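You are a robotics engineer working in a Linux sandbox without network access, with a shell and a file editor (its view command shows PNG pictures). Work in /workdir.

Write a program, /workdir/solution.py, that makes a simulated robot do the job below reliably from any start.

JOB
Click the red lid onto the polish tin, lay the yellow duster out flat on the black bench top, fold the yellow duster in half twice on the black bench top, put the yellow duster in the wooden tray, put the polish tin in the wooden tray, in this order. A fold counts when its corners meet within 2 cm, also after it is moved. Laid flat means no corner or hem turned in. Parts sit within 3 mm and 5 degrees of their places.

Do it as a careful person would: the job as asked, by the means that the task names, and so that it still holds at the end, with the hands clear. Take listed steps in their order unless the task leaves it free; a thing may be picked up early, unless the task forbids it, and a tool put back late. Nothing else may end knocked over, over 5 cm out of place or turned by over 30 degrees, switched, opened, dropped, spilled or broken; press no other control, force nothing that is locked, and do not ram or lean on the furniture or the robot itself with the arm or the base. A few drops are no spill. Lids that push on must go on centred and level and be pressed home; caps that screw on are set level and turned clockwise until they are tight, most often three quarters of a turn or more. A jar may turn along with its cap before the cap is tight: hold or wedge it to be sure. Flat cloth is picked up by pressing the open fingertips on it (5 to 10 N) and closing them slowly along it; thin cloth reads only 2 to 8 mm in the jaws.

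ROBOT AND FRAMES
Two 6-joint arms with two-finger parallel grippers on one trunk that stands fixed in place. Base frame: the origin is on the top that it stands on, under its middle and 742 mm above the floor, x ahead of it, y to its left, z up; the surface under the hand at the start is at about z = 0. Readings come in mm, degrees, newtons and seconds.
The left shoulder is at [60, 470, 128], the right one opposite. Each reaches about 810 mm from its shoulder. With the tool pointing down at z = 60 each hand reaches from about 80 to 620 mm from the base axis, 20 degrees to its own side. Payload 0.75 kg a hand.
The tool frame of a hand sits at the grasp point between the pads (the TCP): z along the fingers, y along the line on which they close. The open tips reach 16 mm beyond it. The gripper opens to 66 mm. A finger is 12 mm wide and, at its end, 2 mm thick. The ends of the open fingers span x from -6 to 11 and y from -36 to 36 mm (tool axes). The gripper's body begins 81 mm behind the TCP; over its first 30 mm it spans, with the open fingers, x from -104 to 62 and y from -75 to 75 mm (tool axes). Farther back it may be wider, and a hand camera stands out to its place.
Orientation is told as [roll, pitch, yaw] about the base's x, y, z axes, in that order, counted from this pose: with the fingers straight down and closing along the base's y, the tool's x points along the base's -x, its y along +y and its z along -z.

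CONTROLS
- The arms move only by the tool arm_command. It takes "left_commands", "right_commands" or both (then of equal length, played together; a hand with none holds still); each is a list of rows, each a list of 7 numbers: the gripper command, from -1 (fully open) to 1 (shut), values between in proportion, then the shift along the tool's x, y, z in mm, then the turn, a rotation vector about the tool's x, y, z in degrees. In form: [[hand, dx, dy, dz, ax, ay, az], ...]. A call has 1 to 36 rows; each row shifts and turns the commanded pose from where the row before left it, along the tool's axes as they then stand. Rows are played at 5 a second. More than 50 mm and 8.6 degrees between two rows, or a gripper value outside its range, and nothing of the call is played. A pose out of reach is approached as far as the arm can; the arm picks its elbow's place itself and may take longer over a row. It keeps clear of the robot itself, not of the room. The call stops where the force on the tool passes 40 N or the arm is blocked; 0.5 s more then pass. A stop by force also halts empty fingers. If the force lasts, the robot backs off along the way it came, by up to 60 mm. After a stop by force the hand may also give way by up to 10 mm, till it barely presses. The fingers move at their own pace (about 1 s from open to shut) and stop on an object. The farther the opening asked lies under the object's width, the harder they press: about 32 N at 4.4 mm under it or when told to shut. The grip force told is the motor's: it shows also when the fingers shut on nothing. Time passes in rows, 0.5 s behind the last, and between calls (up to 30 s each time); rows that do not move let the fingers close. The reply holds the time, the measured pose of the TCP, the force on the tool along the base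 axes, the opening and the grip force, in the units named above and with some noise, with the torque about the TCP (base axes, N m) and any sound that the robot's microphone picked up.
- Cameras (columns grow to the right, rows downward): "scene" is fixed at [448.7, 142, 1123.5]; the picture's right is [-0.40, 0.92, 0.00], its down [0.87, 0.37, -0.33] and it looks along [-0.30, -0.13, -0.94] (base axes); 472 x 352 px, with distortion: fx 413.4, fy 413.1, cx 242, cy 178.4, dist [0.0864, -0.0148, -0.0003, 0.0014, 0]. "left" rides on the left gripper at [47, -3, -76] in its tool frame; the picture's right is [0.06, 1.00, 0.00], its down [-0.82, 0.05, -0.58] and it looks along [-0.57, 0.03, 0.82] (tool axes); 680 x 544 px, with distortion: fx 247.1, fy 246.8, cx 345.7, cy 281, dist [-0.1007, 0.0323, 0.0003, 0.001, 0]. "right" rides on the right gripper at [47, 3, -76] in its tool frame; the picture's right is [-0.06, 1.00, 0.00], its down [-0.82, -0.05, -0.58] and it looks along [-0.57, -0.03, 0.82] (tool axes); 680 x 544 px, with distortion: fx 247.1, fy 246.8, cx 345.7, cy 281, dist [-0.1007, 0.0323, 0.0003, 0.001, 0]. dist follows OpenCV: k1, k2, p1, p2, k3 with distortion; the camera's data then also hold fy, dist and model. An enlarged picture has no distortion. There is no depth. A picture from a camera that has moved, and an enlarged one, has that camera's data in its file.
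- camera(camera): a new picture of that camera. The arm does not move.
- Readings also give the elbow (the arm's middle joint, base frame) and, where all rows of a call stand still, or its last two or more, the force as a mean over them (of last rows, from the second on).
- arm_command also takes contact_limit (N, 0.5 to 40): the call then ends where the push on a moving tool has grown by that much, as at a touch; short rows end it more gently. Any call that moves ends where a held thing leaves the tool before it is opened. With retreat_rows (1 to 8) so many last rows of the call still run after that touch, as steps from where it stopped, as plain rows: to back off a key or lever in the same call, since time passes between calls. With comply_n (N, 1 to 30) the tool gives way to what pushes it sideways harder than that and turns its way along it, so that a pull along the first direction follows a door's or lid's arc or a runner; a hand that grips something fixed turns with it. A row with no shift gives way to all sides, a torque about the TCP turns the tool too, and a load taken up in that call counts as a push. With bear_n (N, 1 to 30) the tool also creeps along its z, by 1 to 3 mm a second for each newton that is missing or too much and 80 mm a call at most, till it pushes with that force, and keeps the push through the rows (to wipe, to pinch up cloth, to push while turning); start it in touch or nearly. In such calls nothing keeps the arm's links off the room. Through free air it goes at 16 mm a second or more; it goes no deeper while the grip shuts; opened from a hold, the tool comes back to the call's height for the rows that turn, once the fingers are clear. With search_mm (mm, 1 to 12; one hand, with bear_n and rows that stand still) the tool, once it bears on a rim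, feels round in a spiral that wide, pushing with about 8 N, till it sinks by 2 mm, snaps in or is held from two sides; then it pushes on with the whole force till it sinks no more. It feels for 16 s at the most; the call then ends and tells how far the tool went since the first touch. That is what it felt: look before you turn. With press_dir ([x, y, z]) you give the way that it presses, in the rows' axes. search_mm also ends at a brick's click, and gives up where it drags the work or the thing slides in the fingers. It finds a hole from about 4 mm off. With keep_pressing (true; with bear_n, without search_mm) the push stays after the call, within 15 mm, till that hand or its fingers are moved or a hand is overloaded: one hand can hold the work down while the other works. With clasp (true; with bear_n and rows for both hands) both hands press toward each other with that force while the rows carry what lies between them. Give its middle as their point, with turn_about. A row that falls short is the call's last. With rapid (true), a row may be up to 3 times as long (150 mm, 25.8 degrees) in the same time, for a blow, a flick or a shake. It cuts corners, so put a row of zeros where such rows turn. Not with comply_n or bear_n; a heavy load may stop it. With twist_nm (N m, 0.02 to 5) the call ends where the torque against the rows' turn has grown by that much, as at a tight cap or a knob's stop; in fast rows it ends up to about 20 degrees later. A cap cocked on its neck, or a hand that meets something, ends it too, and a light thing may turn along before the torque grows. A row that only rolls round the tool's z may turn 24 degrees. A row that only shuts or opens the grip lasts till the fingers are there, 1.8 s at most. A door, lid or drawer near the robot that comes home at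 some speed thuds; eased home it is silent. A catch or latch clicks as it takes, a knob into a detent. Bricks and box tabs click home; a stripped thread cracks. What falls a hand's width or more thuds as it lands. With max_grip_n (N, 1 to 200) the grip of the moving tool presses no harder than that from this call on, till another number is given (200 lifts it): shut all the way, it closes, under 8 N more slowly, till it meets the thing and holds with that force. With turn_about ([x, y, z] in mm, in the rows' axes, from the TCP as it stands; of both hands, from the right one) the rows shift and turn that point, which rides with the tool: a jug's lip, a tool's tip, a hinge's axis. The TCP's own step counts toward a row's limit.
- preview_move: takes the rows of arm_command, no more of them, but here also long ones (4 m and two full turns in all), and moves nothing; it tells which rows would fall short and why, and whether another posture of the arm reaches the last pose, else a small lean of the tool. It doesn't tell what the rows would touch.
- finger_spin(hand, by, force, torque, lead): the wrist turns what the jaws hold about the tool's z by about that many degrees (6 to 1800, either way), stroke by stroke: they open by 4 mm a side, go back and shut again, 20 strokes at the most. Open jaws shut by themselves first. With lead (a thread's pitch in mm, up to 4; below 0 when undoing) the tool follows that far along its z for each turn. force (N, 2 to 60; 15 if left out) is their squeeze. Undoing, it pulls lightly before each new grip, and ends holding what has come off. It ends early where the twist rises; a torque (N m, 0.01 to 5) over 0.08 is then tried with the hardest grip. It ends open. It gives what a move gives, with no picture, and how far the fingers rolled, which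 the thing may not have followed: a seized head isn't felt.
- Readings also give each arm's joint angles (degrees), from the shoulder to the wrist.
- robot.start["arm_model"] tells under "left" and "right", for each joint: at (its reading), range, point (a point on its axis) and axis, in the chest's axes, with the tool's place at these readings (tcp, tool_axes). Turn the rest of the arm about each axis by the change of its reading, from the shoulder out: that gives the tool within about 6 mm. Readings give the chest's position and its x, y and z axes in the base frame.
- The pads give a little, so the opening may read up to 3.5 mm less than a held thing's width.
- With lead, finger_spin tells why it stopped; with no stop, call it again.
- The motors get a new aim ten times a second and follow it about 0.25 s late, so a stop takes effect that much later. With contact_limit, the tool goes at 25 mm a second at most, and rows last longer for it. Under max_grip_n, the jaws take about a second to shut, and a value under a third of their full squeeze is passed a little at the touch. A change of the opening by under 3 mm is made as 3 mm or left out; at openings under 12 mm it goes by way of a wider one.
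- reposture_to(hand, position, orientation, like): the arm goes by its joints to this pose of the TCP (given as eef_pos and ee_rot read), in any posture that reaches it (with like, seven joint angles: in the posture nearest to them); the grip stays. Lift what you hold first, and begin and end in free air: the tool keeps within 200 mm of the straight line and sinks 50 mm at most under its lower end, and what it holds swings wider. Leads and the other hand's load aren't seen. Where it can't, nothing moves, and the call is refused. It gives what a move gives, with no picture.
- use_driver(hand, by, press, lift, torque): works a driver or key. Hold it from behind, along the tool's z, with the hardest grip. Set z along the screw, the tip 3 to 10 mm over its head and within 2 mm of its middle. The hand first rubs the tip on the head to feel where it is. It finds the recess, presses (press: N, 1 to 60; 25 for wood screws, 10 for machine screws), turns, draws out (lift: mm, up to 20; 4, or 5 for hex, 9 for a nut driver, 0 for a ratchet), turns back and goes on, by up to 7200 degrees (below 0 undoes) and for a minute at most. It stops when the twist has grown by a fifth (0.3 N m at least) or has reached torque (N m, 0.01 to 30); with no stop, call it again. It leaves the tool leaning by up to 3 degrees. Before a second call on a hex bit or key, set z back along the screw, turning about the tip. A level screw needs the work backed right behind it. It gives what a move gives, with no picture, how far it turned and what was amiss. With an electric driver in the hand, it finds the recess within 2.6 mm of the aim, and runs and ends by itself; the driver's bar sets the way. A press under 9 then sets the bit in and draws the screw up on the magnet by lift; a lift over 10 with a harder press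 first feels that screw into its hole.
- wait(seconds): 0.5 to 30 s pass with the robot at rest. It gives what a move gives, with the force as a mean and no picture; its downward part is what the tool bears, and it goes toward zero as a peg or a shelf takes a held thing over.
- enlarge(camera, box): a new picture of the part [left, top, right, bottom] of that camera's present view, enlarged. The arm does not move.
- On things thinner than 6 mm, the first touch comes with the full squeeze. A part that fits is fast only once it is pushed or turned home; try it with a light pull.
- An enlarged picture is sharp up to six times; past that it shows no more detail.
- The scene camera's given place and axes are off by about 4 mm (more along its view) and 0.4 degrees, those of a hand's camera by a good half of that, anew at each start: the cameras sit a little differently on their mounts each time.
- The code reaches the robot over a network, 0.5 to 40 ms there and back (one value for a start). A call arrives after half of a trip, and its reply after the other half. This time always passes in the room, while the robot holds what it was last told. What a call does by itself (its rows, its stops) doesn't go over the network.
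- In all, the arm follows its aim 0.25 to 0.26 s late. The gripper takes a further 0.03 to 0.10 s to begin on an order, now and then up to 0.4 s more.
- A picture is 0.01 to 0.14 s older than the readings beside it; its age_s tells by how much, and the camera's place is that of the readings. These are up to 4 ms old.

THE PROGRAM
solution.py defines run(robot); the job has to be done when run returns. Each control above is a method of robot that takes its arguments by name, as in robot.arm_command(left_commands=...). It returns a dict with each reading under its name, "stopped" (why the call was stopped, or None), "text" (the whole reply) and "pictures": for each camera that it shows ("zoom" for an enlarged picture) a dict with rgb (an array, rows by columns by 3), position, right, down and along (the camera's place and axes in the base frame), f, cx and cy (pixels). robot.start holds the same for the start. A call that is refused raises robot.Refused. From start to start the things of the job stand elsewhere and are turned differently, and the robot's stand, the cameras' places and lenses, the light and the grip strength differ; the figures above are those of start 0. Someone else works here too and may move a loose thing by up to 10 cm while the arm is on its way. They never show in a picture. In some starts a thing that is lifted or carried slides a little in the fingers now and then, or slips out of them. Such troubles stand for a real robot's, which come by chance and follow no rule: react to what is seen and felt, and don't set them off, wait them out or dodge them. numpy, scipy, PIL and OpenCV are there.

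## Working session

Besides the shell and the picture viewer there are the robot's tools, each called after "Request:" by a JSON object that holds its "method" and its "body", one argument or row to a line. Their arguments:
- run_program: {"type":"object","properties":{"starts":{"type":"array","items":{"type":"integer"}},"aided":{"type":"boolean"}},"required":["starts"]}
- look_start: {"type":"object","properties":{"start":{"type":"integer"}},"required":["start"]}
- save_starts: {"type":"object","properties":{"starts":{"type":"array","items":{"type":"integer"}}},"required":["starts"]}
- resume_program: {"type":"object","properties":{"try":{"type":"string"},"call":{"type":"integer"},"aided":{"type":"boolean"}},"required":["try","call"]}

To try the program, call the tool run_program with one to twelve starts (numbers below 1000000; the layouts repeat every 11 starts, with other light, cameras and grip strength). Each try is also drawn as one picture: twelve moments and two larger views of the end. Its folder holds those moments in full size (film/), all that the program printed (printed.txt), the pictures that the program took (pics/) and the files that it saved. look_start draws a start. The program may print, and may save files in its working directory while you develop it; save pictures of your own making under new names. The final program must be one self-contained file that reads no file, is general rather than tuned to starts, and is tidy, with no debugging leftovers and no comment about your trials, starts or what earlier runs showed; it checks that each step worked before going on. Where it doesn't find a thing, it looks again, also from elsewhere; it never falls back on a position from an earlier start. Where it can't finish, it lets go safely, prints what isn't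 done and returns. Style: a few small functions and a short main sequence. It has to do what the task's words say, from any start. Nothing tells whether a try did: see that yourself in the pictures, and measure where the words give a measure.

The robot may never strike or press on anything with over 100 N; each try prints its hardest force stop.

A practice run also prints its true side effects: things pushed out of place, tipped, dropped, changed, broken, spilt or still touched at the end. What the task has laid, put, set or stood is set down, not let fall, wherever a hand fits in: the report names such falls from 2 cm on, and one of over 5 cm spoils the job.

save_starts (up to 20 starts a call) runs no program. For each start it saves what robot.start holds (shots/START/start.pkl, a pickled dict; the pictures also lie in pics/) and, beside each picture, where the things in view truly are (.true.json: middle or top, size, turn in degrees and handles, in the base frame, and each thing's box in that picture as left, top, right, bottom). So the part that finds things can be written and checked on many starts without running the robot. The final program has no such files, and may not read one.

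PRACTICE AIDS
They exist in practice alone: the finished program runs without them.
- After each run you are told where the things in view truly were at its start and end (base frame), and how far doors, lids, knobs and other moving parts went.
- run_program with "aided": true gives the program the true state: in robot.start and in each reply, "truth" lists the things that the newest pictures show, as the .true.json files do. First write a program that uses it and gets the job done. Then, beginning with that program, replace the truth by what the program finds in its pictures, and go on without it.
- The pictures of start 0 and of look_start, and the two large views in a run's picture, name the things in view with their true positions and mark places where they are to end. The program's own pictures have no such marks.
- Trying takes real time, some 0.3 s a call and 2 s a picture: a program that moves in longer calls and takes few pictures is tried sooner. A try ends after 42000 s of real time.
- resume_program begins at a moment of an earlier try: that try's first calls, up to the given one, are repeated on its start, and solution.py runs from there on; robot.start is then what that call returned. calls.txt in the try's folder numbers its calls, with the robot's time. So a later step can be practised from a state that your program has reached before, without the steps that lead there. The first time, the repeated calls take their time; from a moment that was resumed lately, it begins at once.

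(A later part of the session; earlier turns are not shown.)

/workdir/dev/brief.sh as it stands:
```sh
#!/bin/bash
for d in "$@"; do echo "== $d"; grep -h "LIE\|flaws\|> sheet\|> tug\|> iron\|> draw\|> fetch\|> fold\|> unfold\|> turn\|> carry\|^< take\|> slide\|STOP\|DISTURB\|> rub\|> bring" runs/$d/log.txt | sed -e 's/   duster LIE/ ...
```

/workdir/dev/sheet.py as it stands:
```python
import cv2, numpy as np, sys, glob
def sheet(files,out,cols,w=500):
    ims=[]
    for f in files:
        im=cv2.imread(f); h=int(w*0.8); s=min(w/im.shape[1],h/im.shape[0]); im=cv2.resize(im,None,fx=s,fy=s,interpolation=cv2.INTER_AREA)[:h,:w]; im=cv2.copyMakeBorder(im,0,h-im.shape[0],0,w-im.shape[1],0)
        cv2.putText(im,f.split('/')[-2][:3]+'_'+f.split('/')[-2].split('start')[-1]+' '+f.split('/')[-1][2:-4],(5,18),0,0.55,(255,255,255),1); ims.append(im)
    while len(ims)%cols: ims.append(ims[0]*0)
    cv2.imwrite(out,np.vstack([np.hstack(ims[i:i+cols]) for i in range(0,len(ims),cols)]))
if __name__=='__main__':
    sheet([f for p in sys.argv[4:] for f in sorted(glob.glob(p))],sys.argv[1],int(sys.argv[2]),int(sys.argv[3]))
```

```bash
cd /workdir; for n in 262 263 264 265 267 268 269 270 272 273; do echo "== $n"; awk '/> fold_once/{f=1} /> lay_out/{f=0; print "   lay_out", $3} f' runs/068_start$n/log.txt | grep "LIE\|^> [a-z]\|STOP\|duster shut\|< take\|DIST" | grep -v "take_by_faces t\|put_in" | sed -e 's/   duster LIE/L/' -e 's/cover=.*frame=/ /' -e 's/\[\[.*\]\] open [0-9.]*//' -e 's/goal.*w=/w=/' -e 's/\(> [a-z_]*\) .*/\1/' -e 's/   duster //' -e 's/< take_by_faces//' -e 's/ top [0-9.]*//' -e 's/ xy.*//' | awk '{printf "%s%s", ($1=="L"?"\n":" | "), $0}' | cut -c1-200; echo; done
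```

```text
== 262
 | > fold_once
L 9 t=284  [158.6 320.5]  pairs 19 all 319 | > turn_strip
L 10 t=303  [157.9 315.8]  pairs 17 all 314 | > turn_over | > slide
L 11 t=316  [313.6 158.1]  pairs 18 all 314 | shut t=329 goal  pairs 18 all 309 |  True
L 12 t=342  [158.9 161.5]  pairs 12 all 17 | > slide
L 13 t=359  [159.1 162. ]  pairs 13 all 18 | > slide
L 14 t=373  [161.2 161.7]  pairs 12 all 17 | > carry_by_faces | shut t=386 goal  pairs 13 all 18 |  True
L 15 t=401  [157.3 161.5]  pairs 16 all 18
L 16 t=401  [157.3 161.4]  pairs 16 all 18 | > move_tin
L 17 t=423  [157.3 161.6]  pairs 16 all 18 | > move_tin
L 18 t=446  [157.3 161.4]  pairs 16 all 18

== 263
 | > fold_once
L 19 t=547  [161.4 316.4]  pairs 6 all 313 | > turn_strip
L 20 t=566  [158.1 319. ]  pairs 8 all 311 | > turn_over | > slide
L 21 t=579  [314.2 158.4]  pairs 9 all 312 | shut t=592 goal  pairs 7 all 304 |  True
L 22 t=604  [160.9 163.1]  pairs 4 all 8 | > slide
L 23 t=622  [162.9 161.7]  pairs 4 all 9 | > carry_by_faces | shut t=635 goal  pairs 5 all 11 |  True
L 24 t=651  [162.9 161.5]  pairs 4 all 9
L 25 t=651  [162.9 161.4]  pairs 4 all 9 | > move_tin
L 26 t=673  [163.2 161.3]  pairs 4 all 9 | > move_tin
L 27 t=697  [163.2 161.4]  pairs 4 all 9

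== 264
 | > fold_once
L 22 t=707  [160.9 321.5]  pairs 11 all 317 | > turn_strip
L 23 t=725  [159.  317.5]  pairs 10 all 314 | > turn_over | > slide
L 24 t=738  [316.9 159.4]  pairs 11 all 316 | shut t=751 goal  pairs 11 all 304 |  True
L 25 t=764  [163.4 159.3]  pairs 10 all 20 | > slide
L 26 t=781  [161.1 158.1]  pairs 19 all 24 | > carry_by_faces | shut t=794 goal  pairs 6 all 11 |  True
L 27 t=810  [167.2 160.3]  pairs 8 all 13
L 28 t=810  [167.2 160.3]  pairs 8 all 13 | > move_tin
L 29 t=832  [167.1 160.4]  pairs 8 all 13 | > move_tin
L 30 t=855  [167.4 160.4]  pairs 8 all 13

== 265
 | > fold_once
L 10 t=331  [161.1 320. ]  pairs 10 all 316 | > turn_strip
L 11 t=350  [158.8 319.3]  pairs 11 all 317 | > turn_over | > slide
L 12 t=363  [313.1 159.2]  pairs 10 all 317 | shut t=376 goal  pairs 10 all 308 |  True
L 13 t=389  [163.3 162.7]  pairs 6 all 10 | > slide
L 14 t=406  [163.4 162.3]  pairs 5 all 10 | > carry_by_faces | shut t=419 goal  pairs 7 all 9 |  True
L 15 t=435  [162.  162.9]  pairs 5 all 6
L 16 t=435  [161.7 163. ]  pairs 5 all 6 | > move_tin
L 17 t=456  [161.9 162.9]  pairs 5 all 6 | > move_tin
L 18 t=476  [161.7 163. ]  pairs 5 all 6

== 267
 | > fold_once
L 24 t=659  [160.8 318.4]  pairs 10 all 319 | > turn_strip
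L 25 t=679  [157.7 317.2]  pairs 12 all 314 | > turn_over | > slide
L 26 t=692  [157.2 314.3]  pairs 16 all 312 | shut t=705 goal  pairs 7 all 307 |  True
L 27 t=718  [161.  162.8]  pairs 11 all 14 | > slide
L 28 t=735  [163.9 159.9]  pairs 9 all 14 | > slide
L 29 t=749  [164.1 159.8]  pairs 9 all 21 | > carry_by_faces | shut t=766 goal  pairs 5 all 10 |  True
L 30 t=782  [163.4 159. ]  pairs 10 all 13
L 31 t=782  [163.7 159. ]  pairs 10 all 13 | > move_tin
L 32 t=803  [163.4 159. ]  pairs 10 all 13 | > move_tin
L 33 t=825  [163.6 158.9]  pairs 10 all 13

== 268
 | > fold_once
L 11 t=425  [161.4 318. ]  pairs 8 all 315 | > turn_strip
L 12 t=443  [159.4 317.4]  pairs 8 all 312 | > turn_over | > slide
L 13 t=456  [316.  159.2]  pairs 7 all 312 | shut t=469 goal  pairs 3 all 304 |  True
L 14 t=481  [161.4 160.4]  pairs 5 all 14 | > slide
L 15 t=498  [164.2 158.2]  pairs 3 all 14 | > carry_by_faces | shut t=511 goal  pairs 5 all 10 |  True
L 16 t=526  [160.  162.7]  pairs 2 all 9
L 17 t=526  [160.  162.7]  pairs 2 all 9 | > move_tin
L 18 t=549  [160.3 162.6]  pairs 2 all 9 | > move_tin
L 19 t=572  [160.1 162.8]  pairs 2 all 9

== 269
 | > fold_once
L 9 t=335  [319.  157.7]  pairs 9 all 317 | > turn_strip
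L 10 t=353  [158.2 314.9]  pairs 14 all 313 | > turn_over | shut t=366 goal  pairs 7 all 308 |  True
L 11 t=380  [157.9 161. ]  pairs 10 all 15 | > slide
L 12 t=397  [159.9 159.8]  pairs 10 all 18 | > carry_by_faces | shut t=410 goal  pairs 3 all 7 |  True
L 13 t=426  [159.9 160. ]  pairs 7 all 13
L 14 t=426  [159.8 160.4]  pairs 7 all 13 | > move_tin
L 15 t=453  [159.9 160.1]  pairs 7 all 13 | > move_tin
L 16 t=480  [159.7 160.2]  pairs 7 all 13

== 270
 | > fold_once
L 10 t=364  [160.3 317.6]  pairs 4 all 317 | > turn_strip
L 11 t=383  [158.8 314.8]  pairs 5 all 313 | > turn_over | > slide
L 12 t=396  [312.8 158.5]  pairs 5 all 312 | shut t=410 goal  pairs 4 all 309 |  True
L 13 t=424  [164.8 159.9]  pairs 5 all 25 | > slide
L 14 t=441  [161.5 163.6]  pairs 5 all 28 | > carry_by_faces | shut t=456 goal  pairs 6 all 35 |  True
L 15 t=473  [181.5 159.3]  pairs 23 all 186 | > fold_once
L 38 t=1071  [158.3 319. ]  pairs 17 all 321 | > turn_strip
L 39 t=1090  [157.8 316.2]  pairs 19 all 317 | > turn_over | > slide
L 40 t=1103  [313.1 157.6]  pairs 21 all 317 | shut t=1116 goal  pairs 15 all 312 |  True
L 41 t=1130  [161.6 159.3]  pairs 8 all 19 | > slide
L 42 t=1147  [160.3 158.2]  pairs 7 all 19 | > carry_by_faces | shut t=1162 goal  pairs 7 all 12 |  True
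L 43 t=1179  [163.9 159.6]  pairs 5 all 12
L 44 t=1179  [163.9 159.5]  pairs 5 all 12 | > move_tin
L 45 t=1201  [163.9 159.6]  pairs 5 all 12 | > move_tin
L 46 t=1226  [163.9 159.6]  pairs 5 all 12

== 272
 | > fold_once
L 14 t=438  [160.2 317.6]  pairs 9 all 319 | > turn_strip
L 15 t=458  [157.8 317.4]  pairs 9 all 314 | > turn_over | > slide
L 16 t=471  [157.8 316.1]  pairs 10 all 312 | shut t=484 goal  pairs 9 all 310 |  True
L 17 t=497  [159.5 158.9]  pairs 7 all 20 | > slide
L 18 t=514  [159.4 158.1]  pairs 6 all 22 | > carry_by_faces | shut t=527 goal  pairs 5 all 16 |  True
L 19 t=542  [163.  173.1]  pairs 41 all 122
L 20 t=542  [162.7 173. ]  pairs 41 all 122 | > move_tin
L 21 t=563  [162.7 173. ]  pairs 41 all 122 | > move_tin
L 22 t=584  [162.7 173. ]  pairs 41 all 122

== 273
 | > fold_once
L 15 t=470  [160.5 319.2]  pairs 9 all 315 | > turn_strip
L 16 t=489  [158.8 310.5]  pairs 9 all 307 | > turn_over | shut t=502 goal  pairs 9 all 305 |  True
L 17 t=516  [158.8 160.3]  pairs 9 all 12 | > slide
L 18 t=533  [162.4 159.7]  pairs 9 all 14 | > carry_by_faces | shut t=546 goal  pairs 6 all 8 |  True
L 19 t=562  [160.9 161.5]  pairs 8 all 12
L 20 t=562  [160.9 161.5]  pairs 8 all 12 | > move_tin
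L 21 t=584  [160.9 161.4]  pairs 8 all 12 | > move_tin
L 22 t=606  [161.  161.3]  pairs 8 all 12
```

```bash
cd /workdir; for n in 270 272 264; do echo "== $n"; awk '/> turn_over/{f=1} /> lay_out|> move_tin/{if(f) exit} f' runs/068_start$n/log.txt | grep "duster\|plan" | sed -e 's/array//g' -e 's/   duster //' -e 's/sides=.*frame/frame/' -e 's/\.0\b//g' -e 's/, /,/g' | cut -c1-260; done; python3 dev/o48.py 068
```

```text
== 270
LIE 12 t=396 cover=0.492 frame=[312.8 158.5] [[117,1,1],[429,-4,-10],[429,-1,-6],[119,1,3]] open 0.53 top 8 pairs 5 all 312 xy 312
   plan {'left': (45,-6,[43,33],([420.2,-22.2,  2. ]),([142. ,-22.6, 38. ]),0),'right': (45,-6,[23,23],([ 420.2,-137.5,   2. ]),([ 143.1,-137.9,  38. ]),0)}
shut t=410 goal [[412.2,-22.2,8],[412.2,-137.5,8]] tips [[411.8,-22.3,13.8],[410.1,-137.9,11.1]] w=[2.3,2.3] [[119,0,1],[426,-12,25],[427,-9,28],[120,0,3]] open 0.51 top 29 pairs 4 all 309 xy 308
down t=416 goal [[130.6,-22.6,18],[131.7,-137.9,18]] tips [[131.9,-24.2,22.2],[133.5,-139,16.2]] w=[2.5,2.3] [[118,-1,1],[131,-18,42],[129,-14,44],[119,-2,3]] open 0.24 top 44 pairs 5 all 46 xy 21
LIE 13 t=424 cover=0.256 frame=[164.8 159.9] [[120,1,1],[101,-8,11],[98,-6,8],[121,1,3]] open 0.28 top 17 pairs 5 all 25 xy 24
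LIE 14 t=441 cover=0.255 frame=[161.5 163.6] [[424,95,-13],[423,113,7],[426,116,5],[425,93,-11]] open 0.28 top 16 pairs 5 all 28 xy 23
   plan {'left': (45,-20,[23,21],([420.2, 93.6,  2. ]),([154.4,272.5, 26. ]),173),'right': (45,-20,[35,33],([420.2,-26.1,  2. ]),([136.3,154.2, 26. ]),173)}
shut t=456 goal [[412.2,93.6,8],[412.2,-26.1,8]] tips [[412.7,93.6,15.6],[411.8,-26.3,16.6]] w=[2.3,4.1] [[433,87,-6],[421,96,24],[425,100,26],[434,87,-4]] open 0.27 top 29 pairs 6 all 35 xy 16
hang w=[2.1,4.1] [[-13,120,103],[9,295,187],[11,298,192],[5,131,94]] open 0.12 top 192 pairs 23 all 200 xy 180
down t=466 goal [[166.3,271.1,19],[148.3,152.7,19]] tips [[160.6,271.6,17.2],[139.1,157.6,25.1]] w=[2.1,4.1] [[127,110,7],[164,273,28],[167,276,32],[122,135,7]] open 0.26 top 41 pairs 25 all 173 xy 171
LIE 15 t=473 cover=0.265 frame=[181.5 159.3] [[134,108,7],[176,282,14],[183,287,15],[130,131,7]] open 0.28 top 34 pairs 23 all 186 xy 186
== 272
LIE 16 t=471 cover=0.493 frame=[157.8 316.1] [[429,-1,-7],[425,1,-16],[117,2,1],[126,1,3]] open 0.51 top 11 pairs 10 all 312 xy 312
   plan {'left': (45,-12,[43,33],([418.1,-22.3,  2. ]),([142.9,-21.8, 38. ]),0),'right': (45,-12,[23,23],([ 418.1,-136.7,   2. ]),([ 140.4,-136.3,  38. ]),0)}
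shut t=484 goal [[410.1,-22.3,8],[410.1,-136.7,8]] tips [[409.4,-22.6,15.2],[409.4,-136.6,13.3]] w=[2.6,2.6] [[427,-13,30],[428,-10,27],[119,1,1],[128,0,3]] open 0.48 top 30 pairs 9 all 310 xy 309
down t=490 goal [[131.6,-21.8,18],[129,-136.3,18]] tips [[132,-20.5,18.9],[132.7,-138.1,16.8]] w=[2.6,2.6] [[130,-13,38],[131,-13,40],[120,2,1],[122,0,3]] open 0.24 top 40 pairs 3 all 43 xy 19
LIE 17 t=497 cover=0.247 frame=[159.5 158.9] [[104,-5,6],[108,-5,12],[119,2,1],[122,2,3]] open 0.25 top 21 pairs 7 all 20 xy 19
LIE 18 t=514 cover=0.247 frame=[159.4 158.1] [[431,88,2],[431,83,6],[431,73,-13],[432,70,-11]] open 0.26 top 19 pairs 6 all 22 xy 18
   plan {'left': (45,-20,[27,27],([418.1, 62.2,  2. ]),([193.6,273.5, 26. ]),-176),'right': (45,-20,[29,29],([418.1,-51.3,  2. ]),([197.3,160.1, 26. ]),-176)}
shut t=527 goal [[410.1,62.2,8],[410.1,-51.3,8]] tips [[409.4,61.8,17.2],[411.2,-49.7,20.3]] w=[2.9,7.3] [[428,71,30],[426,67,31],[430,60,21],[432,58,21]] open 0.24 top 35 pairs 5 all 16 xy 14
hang w=[2.3,7.3] [[50,274,194],[49,270,192],[116,145,93],[103,163,88]] open 0.09 top 194 pairs 23 all 177 xy 145
down t=536 goal [[205.6,274.3,19],[209.3,160.9,19]] tips [[200.7,273.7,17.5],[205,160.6,22.7]] w=[2.6,7.3] [[209,282,36],[208,278,35],[187,173,7],[158,202,7]] open 0.25 top 39 pairs 41 all 115 xy 111
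LIE 19 t=542 cover=0.257 frame=[163.  173.1] [[229,288,7],[224,284,11],[187,173,7],[158,202,7]] open 0.27 top 35 pairs 41 all 122 xy 122
LIE 20 t=542 cover=0.257 frame=[162.7 173. ] [[229,288,7],[224,284,11],[187,173,7],[158,202,7]] open 0.27 top 35 pairs 41 all 122 xy 122
== 264
LIE 24 t=738 cover=0.499 frame=[316.9 159.4] [[433,0,2],[120,-1,11],[117,1,1],[431,-4,-6]] open 0.53 top 11 pairs 11 all 316 xy 316
   plan {'left': (45,-6,[45,33],([419.8,-24.1,  2. ]),([139.6,-24.8, 38. ]),0),'right': (45,-6,[23,23],([ 419.8,-139. ,   2. ]),([ 140.8,-139.7,  38. ]),0)}
shut t=751 goal [[411.8,-24.1,8],[411.8,-139,8]] tips [[412.7,-25.8,20.4],[412.6,-138.6,13.7]] w=[2.4,2.4] [[418,-22,22],[120,-1,11],[117,1,1],[420,-16,23]] open 0.51 top 24 pairs 11 all 304 xy 303
down t=758 goal [[128.1,-24.8,18],[129.3,-139.7,18]] tips [[130,-24.2,17.6],[131.2,-141.9,17]] w=[2,2.4] [[132,-22,20],[124,-1,15],[119,3,1],[131,-17,24]] open 0.26 top 31 pairs 15 all 34 xy 28
LIE 25 t=764 cover=0.256 frame=[163.4 159.3] [[119,-14,12],[122,2,10],[119,3,1],[120,-8,12]] open 0.26 top 22 pairs 10 all 20 xy 17
LIE 26 t=781 cover=0.251 frame=[161.1 158.1] [[419,84,9],[434,82,3],[426,85,-14],[424,83,8]] open 0.26 top 21 pairs 19 all 24 xy 15
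   plan {'left': (45,-20,[29,29],([419.8, 61.6,  2. ]),([222.3,279. , 26. ]),-174),'right': (45,-20,[35,35],([419.8,-51.8,  2. ]),([234.1,166.2, 26. ]),-174)}
shut t=794 goal [[411.8,61.6,8],[411.8,-51.8,8]] tips [[409.9,61.2,16.3],[412.5,-52,14.6]] w=[4,5.2] [[417,81,21],[425,78,28],[424,80,24],[420,78,25]] open 0.24 top 29 pairs 6 all 11 xy 9
hang w=[4,4.8] [[77,285,184],[80,282,195],[81,284,191],[77,281,188]] open 0.07 top 195 pairs 6 all 12 xy 5
down t=803 goal [[234.3,280.2,19],[246.1,167.5,19]] tips [[231.8,276.3,21.3],[246.1,165.4,23.6]] w=[4,4.8] [[235,296,27],[240,294,37],[240,296,33],[236,292,31]] open 0.24 top 40 pairs 6 all 11 xy 6
LIE 27 t=810 cover=0.261 frame=[167.2 160.3] [[246,302,16],[257,302,15],[256,303,7],[248,299,17]] open 0.26 top 33 pairs 8 all 13 xy 11
LIE 28 t=810 cover=0.261 frame=[167.2 160.3] [[246,302,16],[257,302,15],[256,303,7],[248,299,17]] open 0.26 top 33 pairs 8 all 13 xy 11
068 262 jut [[429, 1, -7], [426, 0, 7]] tip-goal [ 3. -2.  1.] bottom moved [-12.  -2.   0.] flop [[-27, 7, -27], [-26, 3, -31]] off [[-4, 6, 8], [-5, 4, 0]] [158.9 161.5]
068 263 jut [[433, -1, -3], [425, -3, 0]] tip-goal [ 1. -2.  1.] bottom moved [-6.  0. -2.] flop [[-25, 10, -30], [-26, 10, -24]] off [[-4, 4, 5], [-6, 0, 4]] [160.9 163.1]
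068 264 jut [[433, 0, 2], [431, -4, -6]] tip-goal [ 2. -2. -1.] bottom moved [ 2.  2. -0.] flop [[-13, 8, -8], [-11, 9, -12]] off [[-2, -16, 6], [0, -10, 6]] [163.4 159.3]
068 265 jut [[436, 6, -5], [426, 4, -3]] tip-goal [ 2. -2.  1.] bottom moved [ 3.  4. -2.] flop [[-21, 12, -41], [-23, 6, -30]] off [[-7, 0, 0], [-8, -6, 0]] [163.3 162.7]
068 267 jut [[431, -2, -11], [429, -4, 5]] tip-goal [ 4. -1. -0.] bottom moved [-2.  2. -2.] flop [[-24, 13, -37], [-25, 14, -45]] off [[-3, 2, 11], [-7, 4, 1]] [161.  162.8]
068 268 jut [[431, -2, -6], [425, -1, -2]] tip-goal [ 2. -2.  2.] bottom moved [ 0.  3. -2.] flop [[-29, 15, -27], [-27, 9, -25]] off [[-12, -1, 6], [-12, -6, 4]] [161.4 160.4]
068 269 jut [[430, -9, -7], [428, -9, 7]] tip-goal [ 2. -2.  0.] bottom moved [-13.   1.  -2.] flop [[-33, 10, -20], [-32, 7, -27]] off [[-6, -3, 12], [-6, -4, 2]] [157.9 161. ]
068 270 jut [[429, -4, -10], [429, -1, -6]] tip-goal [ 2. -1. -2.] bottom moved [2. 0. 0.] flop [[-30, 10, -31], [-31, 8, -36]] off [[-20, -9, 9], [-22, -7, 6]] [164.8 159.9]
068 270 jut [[432, -3, -11], [422, -4, 7]] tip-goal [ 2. -3. -1.] bottom moved [ 2.  4. -2.] flop [[-24, 11, -27], [-17, 8, -15]] off [[-11, -8, 10], [-4, -10, 6]] [161.6 159.3]
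068 272 jut [[429, -1, -7], [425, 1, -16]] tip-goal [ 4. -2. -1.] bottom moved [-1.  0.  0.] flop [[-26, 8, -32], [-23, 8, -28]] off [[-16, -7, 4], [-12, -7, 10]] [159.5 158.9]
068 273 jut [[423, -5, -4], [423, -5, -9]] tip-goal [ 1. -4. -2.] bottom moved [-26.  -4.  -1.] flop [[-37, 1, -25], [-31, 2, -21]] off [[0, -3, 2], [8, -2, 5]] [158.8 160.3]
```

```bash
cd /workdir; python3 dev/sheet.py v/a.png 5 380 'runs/068_start270/k_13lie.png' 'runs/068_start270/k_14lie.png' 'runs/068_start270/k_14shut.png' 'runs/068_start270/k_14hang.png' 'runs/068_start270/k_15lie.png' 'runs/068_start272/k_17lie.png' 'runs/068_start272/k_18lie.png' 'runs/068_start272/k_18shut.png' 'runs/068_start272/k_18hang.png' 'runs/068_start272/k_19lie.png'
```

```text
(no output)
```

View /workdir/v/a.png

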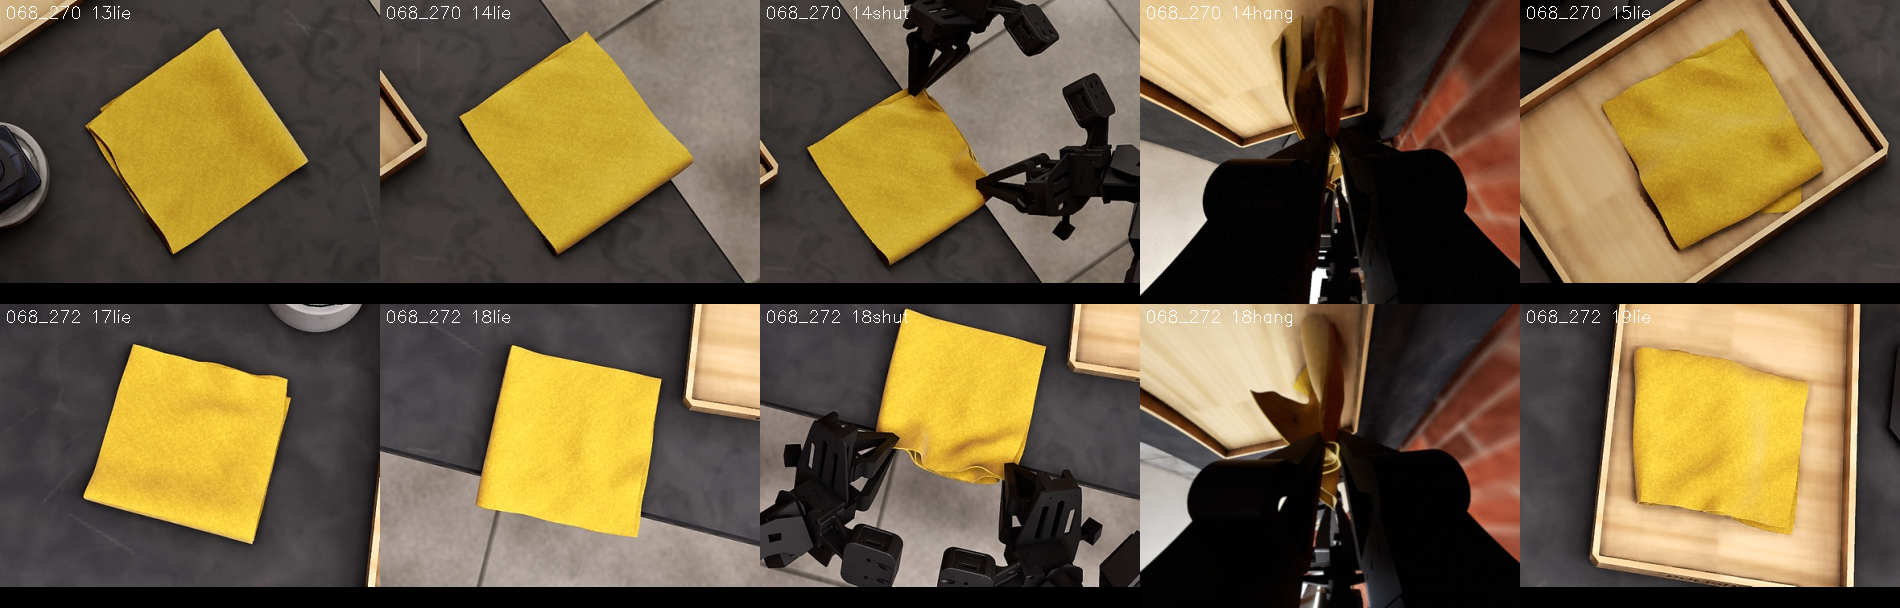

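```bash
cd /workdir; for n in 262 263 264 265 267 268 269 270 272 273; do grep -A6 "^> carry_by" runs/068_start$n/log.txt | grep "duster shut\|duster hang" | sed -e 's/.*tips \(.*\) w=/\1 w=/' -e 's/   duster//' -e 's/open.*all/all/' -e 's/, /,/g' | sed -e 's/hang w=\(\[[0-9.,]*\]\).*all/hang \1/' | paste - - | sed "s/^/$n /"; done; grep -h "duster shut" runs/068_*/log.txt | grep -v "all [0-9][0-9] \|all [0-9] " | sed 's/.*w=\(\[[0-9., ]*\]\).*/\1/' | tr '\n' ' '; echo; dev/brief.sh 068_start266 068_start271
```

```text
262 [[409.8,64.2,15.7],[409.0,-49.2,18.2]] w=[3.8,4.9] [[423,79,28],[412,82,17],[421,76,24],[422,76,31]] all 18 xy 12	 hang [3.8,4.6] 19 xy 6
263 [[415.9,85.0,16.4],[414.7,-28.5,13.9]] w=[4.0,4.3] [[422,94,23],[422,95,22],[426,97,32],[424,98,27]] all 11 xy 5	 hang [4.0,4.0] 9 xy 4
264 [[409.9,61.2,16.3],[412.5,-52.0,14.6]] w=[4.0,5.2] [[417,81,21],[425,78,28],[424,80,24],[420,78,25]] all 11 xy 9	 hang [4.0,4.8] 12 xy 5
265 [[408.4,71.9,15.1],[408.8,-43.0,16.0]] w=[3.8,4.9] [[424,92,30],[421,87,23],[422,86,25],[420,94,24]] all 9 xy 8	 hang [3.8,4.5] 8 xy 7
267 [[409.4,88.5,17.7],[409.8,-25.2,17.6]] w=[4.0,4.7] [[419,107,23],[421,110,27],[419,106,26],[417,104,20]] all 10 xy 7	 hang [4.0,4.7] 8 xy 6
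268 [[411.1,9.1,17.7],[412.7,-102.7,14.4]] w=[4.2,4.5] [[423,23,30],[423,15,25],[423,14,26],[422,24,25]] all 10 xy 10	 hang [4.0,4.3] 10 xy 10
269 [[412.8,84.6,15.5],[412.7,-25.0,18.9]] w=[4.1,3.1] [[427,98,23],[426,96,24],[427,102,28],[427,100,30]] all 7 xy 6	 hang [4.1,2.7] 7 xy 6
270 [[412.7,93.6,15.6],[411.8,-26.3,16.6]] w=[2.3,4.1] [[433,87,-6],[421,96,24],[425,100,26],[434,87,-4]] all 35 xy 16	 hang [2.1,4.1] 200 xy 180
270 [[411.7,91.0,17.1],[411.4,-20.8,15.5]] w=[3.7,4.4] [[419,108,26],[417,103,22],[420,102,24],[422,97,24]] all 12 xy 11	 hang [3.7,4.4] 12 xy 12
272 [[409.4,61.8,17.2],[411.2,-49.7,20.3]] w=[2.9,7.3] [[428,71,30],[426,67,31],[430,60,21],[432,58,21]] all 16 xy 14	 hang [2.3,7.3] 177 xy 145
273 [[411.8,78.1,16.3],[411.1,-26.2,16.6]] w=[3.8,4.8] [[419,94,24],[418,88,24],[420,95,22],[420,92,24]] all 8 xy 7	 hang [3.8,4.5] 8 xy 8
[2.7, 2.7] [2.3, 2.3] [2.4, 2.4] [2.4, 2.4] [2.5, 2.2] [2.5, 2.2] [2.6, 2.4] [2.3, 2.3] [2.3, 2.5] [2.6, 2.6] [2.2, 2.2] 
== 068_start266

L 1 t=108 0.126 frame=[172.5 125.3] open 0.24 top 54.0 pairs 134 all 222 xy 222
L 2 t=108 0.122 frame=[171. 123.] open 0.24 top 54.0 pairs 134 all 222 xy 222 | > fetch . 15
L 3 t=135 0.388 frame=[365.5 173.8] open 0.41 top 36.0 pairs 234 all 370 xy 370 | > draw_out . [240. -10.   0.]
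L 4 t=167 0.334 frame=[150.6 352.9] open 0.36 top 52.0 pairs 201 all 343 xy 343 | > sheet +x twist -21 length 195
L 5 t=206 0.325 frame=[177.9 266.3] open 0.37 top 57.0 pairs 205 all 285 xy 285 | > draw_out . [ 366.  -123.7    0. ]
L 6 t=238 0.269 frame=[114.8 362.5] open 0.3 top 37.0 pairs 209 all 349 xy 347 | > sheet +x twist -34 length 301
L 7 t=272 0.267 frame=[146.8 327. ] open 0.31 top 40.0 pairs 165 all 286 xy 286 | > draw_out . [ 366.  -176.3    0. ]
L 8 t=302 0.323 frame=[149.4 282.2] open 0.33 top 48.0 pairs 136 all 259 xy 259 | > tug right
L 9 t=316 0.405 frame=[173.8 328.8] open 0.42 top 37.0 pairs 140 all 311 xy 311 | > sheet +x twist -40 length 311
L 10 t=349 0.322 frame=[128.4 307.2] open 0.35 top 43.0 pairs 100 all 315 xy 315 | > draw_out . [ 366.  -181.5    0. ]
L 11 t=382 0.508 frame=[183.4 320.9] open 0.53 top 34.0 pairs 173 all 310 xy 309 | > tug right
L 12 t=395 0.554 frame=[193.6 327.5] open 0.56 top 27.0 pairs 176 all 329 xy 329 | > sheet -x twist -55 length 290
L 13 t=435 0.500 frame=[330.  176.7] open 0.52 top 34.0 pairs 152 all 328 xy 328 | > sheet +x twist 10 length 264
L 14 t=460 0.507 frame=[327.6 179.5] open 0.52 top 29.0 pairs 154 all 328 xy 328 | > sheet +x twist 9 length 258
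L 15 t=491 0.817 frame=[312.9 299.1] open 0.83 top 28.0 pairs 272 all 426 xy 426 | > sheet +x twist -76 length 326
L 16 t=535 0.638 frame=[303.4 297.7] open 0.66 top 27.0 pairs 260 all 408 xy 408 | > sheet +x twist -117 length 303
L 17 t=569 0.896 frame=[313.2 308.8] open 0.9 top 16.0 pairs 285 all 417 xy 417 | [(430,-18,18,T),(116,3,13,T),(94,-310,70,F),(408,-332,19,T)] | > tug left
L 18 t=587 0.922 frame=[315.4 313.9] open 0.93 top 15.0 pairs 301 all 428 xy 428 | [(368,-76,11,T),(65,5,3,T),(-16,-297,67,F),(286,-379,16,T)] | > iron left
L 19 t=607 0.918 frame=[315.3 309.5] open 0.92 top 9.0 pairs 304 all 434 xy 434 | [(368,-79,10,T),(66,5,3,T),(-17,-297,68,F),(284,-381,10,T)] | > sheet *x twist -73 length 310
L 20 t=651 0.768 frame=[311.5 271.3] open 0.81 top 16.0 pairs 273 all 403 xy 396 | > tug left
L 21 t=669 0.956 frame=[316.8 314.8] open 0.96 top 13.0 pairs 304 all 443 xy 443 | [(375,-292,10,T),(349,20,2,T),(36,-6,45,T),(63,-319,4,T)] | > tug left
L 22 t=685 0.968 frame=[315.1 315.2] open 0.97 top 16.0 pairs 309 all 441 xy 441 | [(375,-293,10,T),(351,19,4,T),(38,-4,21,T),(62,-317,3,T)] | > tug left
L 23 t=699 0.963 frame=[314.6 315.2] open 0.96 top 18.0 pairs 308 all 441 xy 441 | [(375,-294,10,T),(352,19,4,T),(38,-4,26,T),(62,-317,4,T)] | > sheet *x twist -4 length 310
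L 24 t=731 0.814 frame=[268.5 316. ] open 0.85 top 24.0 pairs 262 all 410 xy 407 | > tug right
L 25 t=747 0.973 frame=[316.7 315.5] open 0.97 top 22.0 pairs 302 all 436 xy 436 | [(431,-299,8,T),(369,8,8,T),(62,-53,37,F),(124,-361,5,T)] | > sheet *x twist -101 length 311
L 26 t=781 0.808 frame=[315.3 270.8] open 0.85 top 9.0 pairs 279 all 408 xy 405 | > tug left
L 27 t=798 0.978 frame=[316.1 317.2] open 0.98 top 26.0 pairs 306 all 440 xy 440 | [(386,-22,41,F),(72,-11,1,T),(61,-325,7,T),(375,-336,8,T)] | > sheet *x twist -88 length 311
L 28 t=828 0.956 frame=[316.4 315.9] open 0.96 top 22.0 pairs 305 all 439 xy 439 | [(367,-305,9,T),(360,8,51,F),(46,0,4,T),(53,-312,8,T)] | > sheet -x twist -2 length 311 | > sheet *x twist -3 length 249
L 29 t=869 0.664 frame=[280.8 277.8] open 0.71 top 30.0 pairs 246 all 369 xy 363 | > tug left
L 30 t=886 0.862 frame=[304.7 321.3] open 0.86 top 30.0 pairs 265 all 412 xy 412 | > sheet *x twist -95 length 262
L 31 t=917 0.852 frame=[304.4 316. ] open 0.86 top 30.0 pairs 258 all 418 xy 418 | > sheet *x twist 4 length 193
L 32 t=961 0.688 frame=[277.6 288. ] open 0.72 top 25.0 pairs 251 all 344 xy 339 | > tug left
L 33 t=978 0.816 frame=[313.1 308.1] open 0.82 top 22.0 pairs 267 all 383 xy 383 | > sheet -x twist -84 length 311
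L 34 t=1018 0.811 frame=[279.3 315.6] open 0.82 top 24.0 pairs 237 all 408 xy 408 | > sheet *x twist -99 length 255
L 35 t=1058 0.631 frame=[283.6 255.1] open 0.68 top 27.0 pairs 233 all 375 xy 371 | > tug left
L 36 t=1076 0.833 frame=[283.4 316.8] open 0.84 top 25.0 pairs 236 all 415 xy 415 | > sheet *x twist -78 length 311

== 068_start271

L 1 t=108 0.212 frame=[223.  136.7] open 0.23 top 64.0 pairs 128 all 226 xy 226
L 2 t=108 0.206 frame=[221.4 132.6] open 0.23 top 64.0 pairs 128 all 226 xy 226 | > fetch . 15
L 3 t=138 0.266 frame=[275.3 130.7] open 0.28 top 42.0 pairs 73 all 216 xy 216 | > draw_out . [240.  10.   0.]
L 4 t=171 0.476 frame=[268.1 270.3] open 0.49 top 36.0 pairs 227 all 282 xy 282 | > tug left
L 5 t=184 0.490 frame=[264.6 286.6] open 0.5 top 36.0 pairs 226 all 289 xy 288 | > sheet +x twist 100 length 259
L 6 t=217 0.838 frame=[312.1 308.3] open 0.84 top 25.0 pairs 306 all 429 xy 429 | > tug left
L 7 t=234 0.917 frame=[316.6 306.8] open 0.92 top 21.0 pairs 309 all 439 xy 439 | [(374,291,21,T),(60,309,1,T),(43,-4,19,T),(357,-21,12,T)] | > iron left
L 8 t=250 0.918 frame=[316.1 306.6] open 0.92 top 21.0 pairs 307 all 439 xy 439 | [(374,291,16,T),(60,308,1,T),(43,-4,19,T),(357,-21,12,T)] | > tug right
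L 9 t=265 0.905 frame=[309.9 309.5] open 0.91 top 17.0 pairs 308 all 429 xy 429 | [(360,291,10,T),(46,299,5,T),(39,-14,14,T),(353,-22,17,T)] | > iron right
L 10 t=282 0.903 frame=[310.5 309. ] open 0.91 top 17.0 pairs 308 all 429 xy 429 | [(360,291,10,T),(47,299,5,T),(38,-14,15,T),(352,-22,16,T)] | > tug right
L 11 t=297 0.915 frame=[310.3 309.2] open 0.93 top 16.0 pairs 309 all 434 xy 434 | [(363,-22,11,T),(361,291,8,T),(47,290,6,T),(49,-23,19,T)] | > sheet *x twist 92 length 280
L 12 t=341 0.897 frame=[311.4 312.7] open 0.9 top 19.0 pairs 306 all 422 xy 422 | [(474,19,17,T),(453,332,26,T),(140,311,12,T),(160,-1,1,T)] | > tug left
L 13 t=358 0.921 frame=[312.3 315. ] open 0.92 top 18.0 pairs 311 all 432 xy 432 | [(388,8,20,T),(370,321,19,T),(56,303,9,T),(74,-9,-2,T)] | > iron right
L 14 t=376 0.919 frame=[311.4 315.2] open 0.93 top 18.0 pairs 306 all 431 xy 431 | [(386,5,17,T),(371,319,19,T),(57,304,9,T),(72,-9,0,T)] | > tug right
L 15 t=392 0.930 frame=[314.6 310. ] open 0.93 top 18.0 pairs 310 all 442 xy 442 | [(396,19,22,T),(369,332,8,T),(56,305,10,T),(84,-7,1,T)] | > iron right
L 16 t=410 0.923 frame=[313.9 310.1] open 0.93 top 18.0 pairs 310 all 440 xy 440 | [(395,18,26,T),(369,331,9,T),(56,305,10,T),(82,-7,2,T)] | > tug right
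L 17 t=423 0.935 frame=[315.1 311.9] open 0.92 top 18.0 pairs 312 all 441 xy 441 | [(397,5,17,T),(382,319,10,T),(69,304,8,T),(83,-8,-1,T)] | > sheet *x twist 85 length 311
L 18 t=456 0.921 frame=[314.  315.6] open 0.92 top 19.0 pairs 310 all 440 xy 440 | [(484,350,58,F),(170,351,7,T),(168,37,9,T),(482,36,2,T)] | > tug left
L 19 t=471 0.982 frame=[313.2 317.5] open 0.98 top 12.0 pairs 312 all 442 xy 442 | [(408,317,24,F),(96,355,4,T),(58,43,3,T),(370,6,3,T)] | > sheet *x twist 7 length 311
L 20 t=503 0.913 frame=[314.1 315. ] open 0.92 top 21.0 pairs 310 all 434 xy 434 | [(469,37,4,T),(437,350,51,F),(125,319,12,T),(156,6,12,T)] | > tug left
L 21 t=521 0.976 frame=[315.2 316.1] open 0.97 top 12.0 pairs 313 all 439 xy 439 | [(386,21,10,T),(376,335,40,F),(63,326,2,T),(72,12,4,T)] | > sheet *x twist -2 length 311
L 22 t=553 0.907 frame=[309.8 314.9] open 0.91 top 27.0 pairs 281 all 383 xy 383 | [(474,37,38,F),(434,348,54,F),(123,309,11,T),(163,-2,14,T)] | > tug left
L 23 t=570 0.976 frame=[315.4 316.9] open 0.98 top 13.0 pairs 311 all 433 xy 433 | [(388,13,15,T),(379,327,38,F),(65,317,2,T),(74,3,4,T)] | > iron left
L 24 t=586 0.972 frame=[315.7 315.4] open 0.98 top 12.0 pairs 311 all 432 xy 432 | [(390,13,15,T),(382,327,37,F),(68,319,2,T),(76,5,3,T)] | > tug right
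L 25 t=602 0.983 frame=[315.2 317.6] open 1.0 top 8.0 pairs 312 all 443 xy 443 | [(388,10,4,T),(385,324,36,F),(71,320,2,T),(74,6,4,T)] | > iron left
L 26 t=617 0.982 frame=[315.1 317.2] open 1.0 top 9.0 pairs 313 all 444 xy 444 | [(388,10,4,T),(384,324,36,F),(70,320,2,T),(74,6,4,T)] | > sheet *x twist -1 length 311
L 27 t=649 0.923 frame=[313.7 314.6] open 0.92 top 22.0 pairs 277 all 382 xy 382 | [(469,35,34,F),(429,346,57,F),(118,307,6,T),(157,-4,9,T)] | > tug left
L 28 t=666 0.974 frame=[316.1 316. ] open 0.96 top 15.0 pairs 301 all 408 xy 408 | [(383,3,24,T),(380,317,36,F),(66,314,2,T),(69,0,3,T)] | > iron right
L 29 t=684 0.974 frame=[316.7 312.1] open 0.97 top 11.0 pairs 308 all 442 xy 442 | [(382,316,34,F),(68,318,3,T),(67,4,5,T),(381,2,5,T)] | > iron left
L 30 t=698 0.972 frame=[316.3 312. ] open 0.97 top 11.0 pairs 309 all 442 xy 442 | [(382,317,36,F),(68,317,3,T),(67,3,5,T),(381,3,5,T)] | > sheet *x twist 0 length 311
L 31 t=730 0.932 frame=[315.6 311.8] open 0.94 top 22.0 pairs 277 all 388 xy 388 | [(459,36,30,F),(453,350,60,F),(139,344,4,T),(146,30,8,T)] | > tug left
L 32 t=747 0.984 frame=[316.6 317. ] open 0.98 top 12.0 pairs 310 all 441 xy 441 | [(386,25,8,T),(376,339,36,F),(63,329,1,T),(72,16,4,T)] | > iron left
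L 33 t=763 0.981 frame=[316.6 316.5] open 0.98 top 11.0 pairs 310 all 440 xy 440 | [(386,26,8,T),(375,340,33,F),(61,329,2,T),(72,15,4,T)] | > iron left
L 34 t=778 0.982 frame=[316.4 316.6] open 0.98 top 12.0 pairs 310 all 440 xy 440 | [(386,26,8,T),(375,340,33,F),(61,329,2,T),(72,15,4,T)] | > sheet *x twist 88 length 311
L 35 t=811 0.945 frame=[315.1 316.1] open 0.94 top 19.0 pairs 285 all 414 xy 414 | [(480,30,38,F),(458,344,30,F),(145,322,30,F),(167,8,2,T)] | > tug left
L 36 t=829 0.972 frame=[316.5 316.7] open 0.97 top 12.0 pairs 283 all 437 xy 437 | [(382,46,36,F),(342,357,13,F),(31,317,27,F),(70,6,0,T)] | > iron left
L 37 t=849 0.971 frame=[314.6 316.7] open 0.97 top 12.0 pairs 285 all 440 xy 440 | [(385,49,34,F),(340,360,7,T),(30,314,27,F),(75,4,2,T)] | > iron right
L 38 t=868 0.979 frame=[315.9 316.3] open 0.98 top 12.0 pairs 286 all 441 xy 441 | [(386,45,32,F),(344,357,6,T),(33,314,26,F),(75,3,1,T)] | > sheet *x twist 82 length 311
L 39 t=907 0.901 frame=[314.2 313.1] open 0.9 top 29.0 pairs 265 all 400 xy 400 | [(488,43,46,F),(439,353,59,F),(129,304,10,T),(178,-5,34,F)] | > tug left
L 40 t=924 0.970 frame=[316.8 316.3] open 0.97 top 11.0 pairs 279 all 435 xy 435 | [(386,6,12,T),(374,320,42,F),(60,308,3,T),(72,-4,26,F)] | > iron right
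L 41 t=942 0.971 frame=[315.3 316.9] open 0.98 top 11.0 pairs 282 all 444 xy 444 | [(384,5,4,T),(374,319,41,F),(60,309,4,T),(71,-4,26,F)] | > sheet *x twist 88 length 311
L 42 t=974 0.913 frame=[315.9 314.1] open 0.92 top 28.0 pairs 270 all 434 xy 434 | [(487,42,53,F),(445,353,14,T),(134,311,43,F),(175,0,2,T)] | > tug left
L 43 t=992 0.973 frame=[317.1 316.3] open 0.98 top 12.0 pairs 282 all 442 xy 442 | [(382,56,24,F),(321,364,7,T),(13,304,39,F),(74,-4,1,T)] | > iron right
L 44 t=1010 0.975 frame=[316.3 316.1] open 0.98 top 12.0 pairs 286 all 441 xy 441 | [(390,48,20,T),(333,356,7,T),(24,299,38,F),(82,-9,2,T)] | > iron right
L 45 t=1028 0.973 frame=[315.8 316.3] open 0.98 top 12.0 pairs 287 all 441 xy 441 | [(390,47,22,F),(333,356,7,T),(25,299,38,F),(81,-9,2,T)] | > sheet *x twist 80 length 311
L 46 t=1061 0.950 frame=[315.4 315.8] open 0.96 top 14.0 pairs 267 all 439 xy 439 | [(477,35,4,T),(460,348,37,F),(146,331,6,T),(164,17,41,F)] | > tug left
L 47 t=1078 0.971 frame=[317.3 317.5] open 0.97 top 12.0 pairs 274 all 445 xy 445 | [(392,31,2,T),(377,345,32,F),(63,331,3,T),(78,17,38,F)] | > iron left
L 48 t=1094 0.966 frame=[317.4 317.2] open 0.96 top 12.0 pairs 277 all 445 xy 445 | [(391,32,2,T),(376,345,30,F),(62,330,4,T),(78,16,38,F)] | > iron left
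```

```bash
cd /workdir; python3 dev/sheet.py v/a.png 5 390 'runs/068_start271/k_1[17]lie.png' 'runs/068_start271/k_19lie.png' 'runs/068_start271/k_2[15]lie.png' 'runs/068_start271/k_3[48]lie.png' 'runs/068_start271/k_4[138]lie.png' 'runs/068_start266/k_2[3578]lie.png' 'runs/068_start266/k_30lie.png'; grep -h "LIE" runs/068_start271/log.txt | sed -n '19p;21p;25p;34p;38p;41p;43p;48p' | sed 's/.*LIE \([0-9]*\).*\(\[\[.*\]\]\).*/\1 \2/'
```

```text
19 [[368, 8, 2], [56, 43, 2], [92, 353, 1], [369, 298, 1]]
21 [[383, 31, 1], [69, 14, 2], [59, 327, 1], [325, 284, 1]]
25 [[385, 13, 1], [73, 7, 3], [66, 321, 1], [334, 276, 7]]
34 [[380, 30, 1], [70, 17, 2], [59, 331, 1], [338, 296, 3]]
38 [[342, 350, 1], [335, 88, 1], [73, 1, 2], [60, 287, 1]]
41 [[59, 311, 1], [324, 267, 1], [382, 7, 2], [101, 30, 1]]
43 [[70, -6, 1], [68, 267, 1], [314, 363, 1], [351, 83, 1]]
48 [[392, 34, 4], [121, 67, 1], [62, 332, 1], [341, 306, 1]]
```

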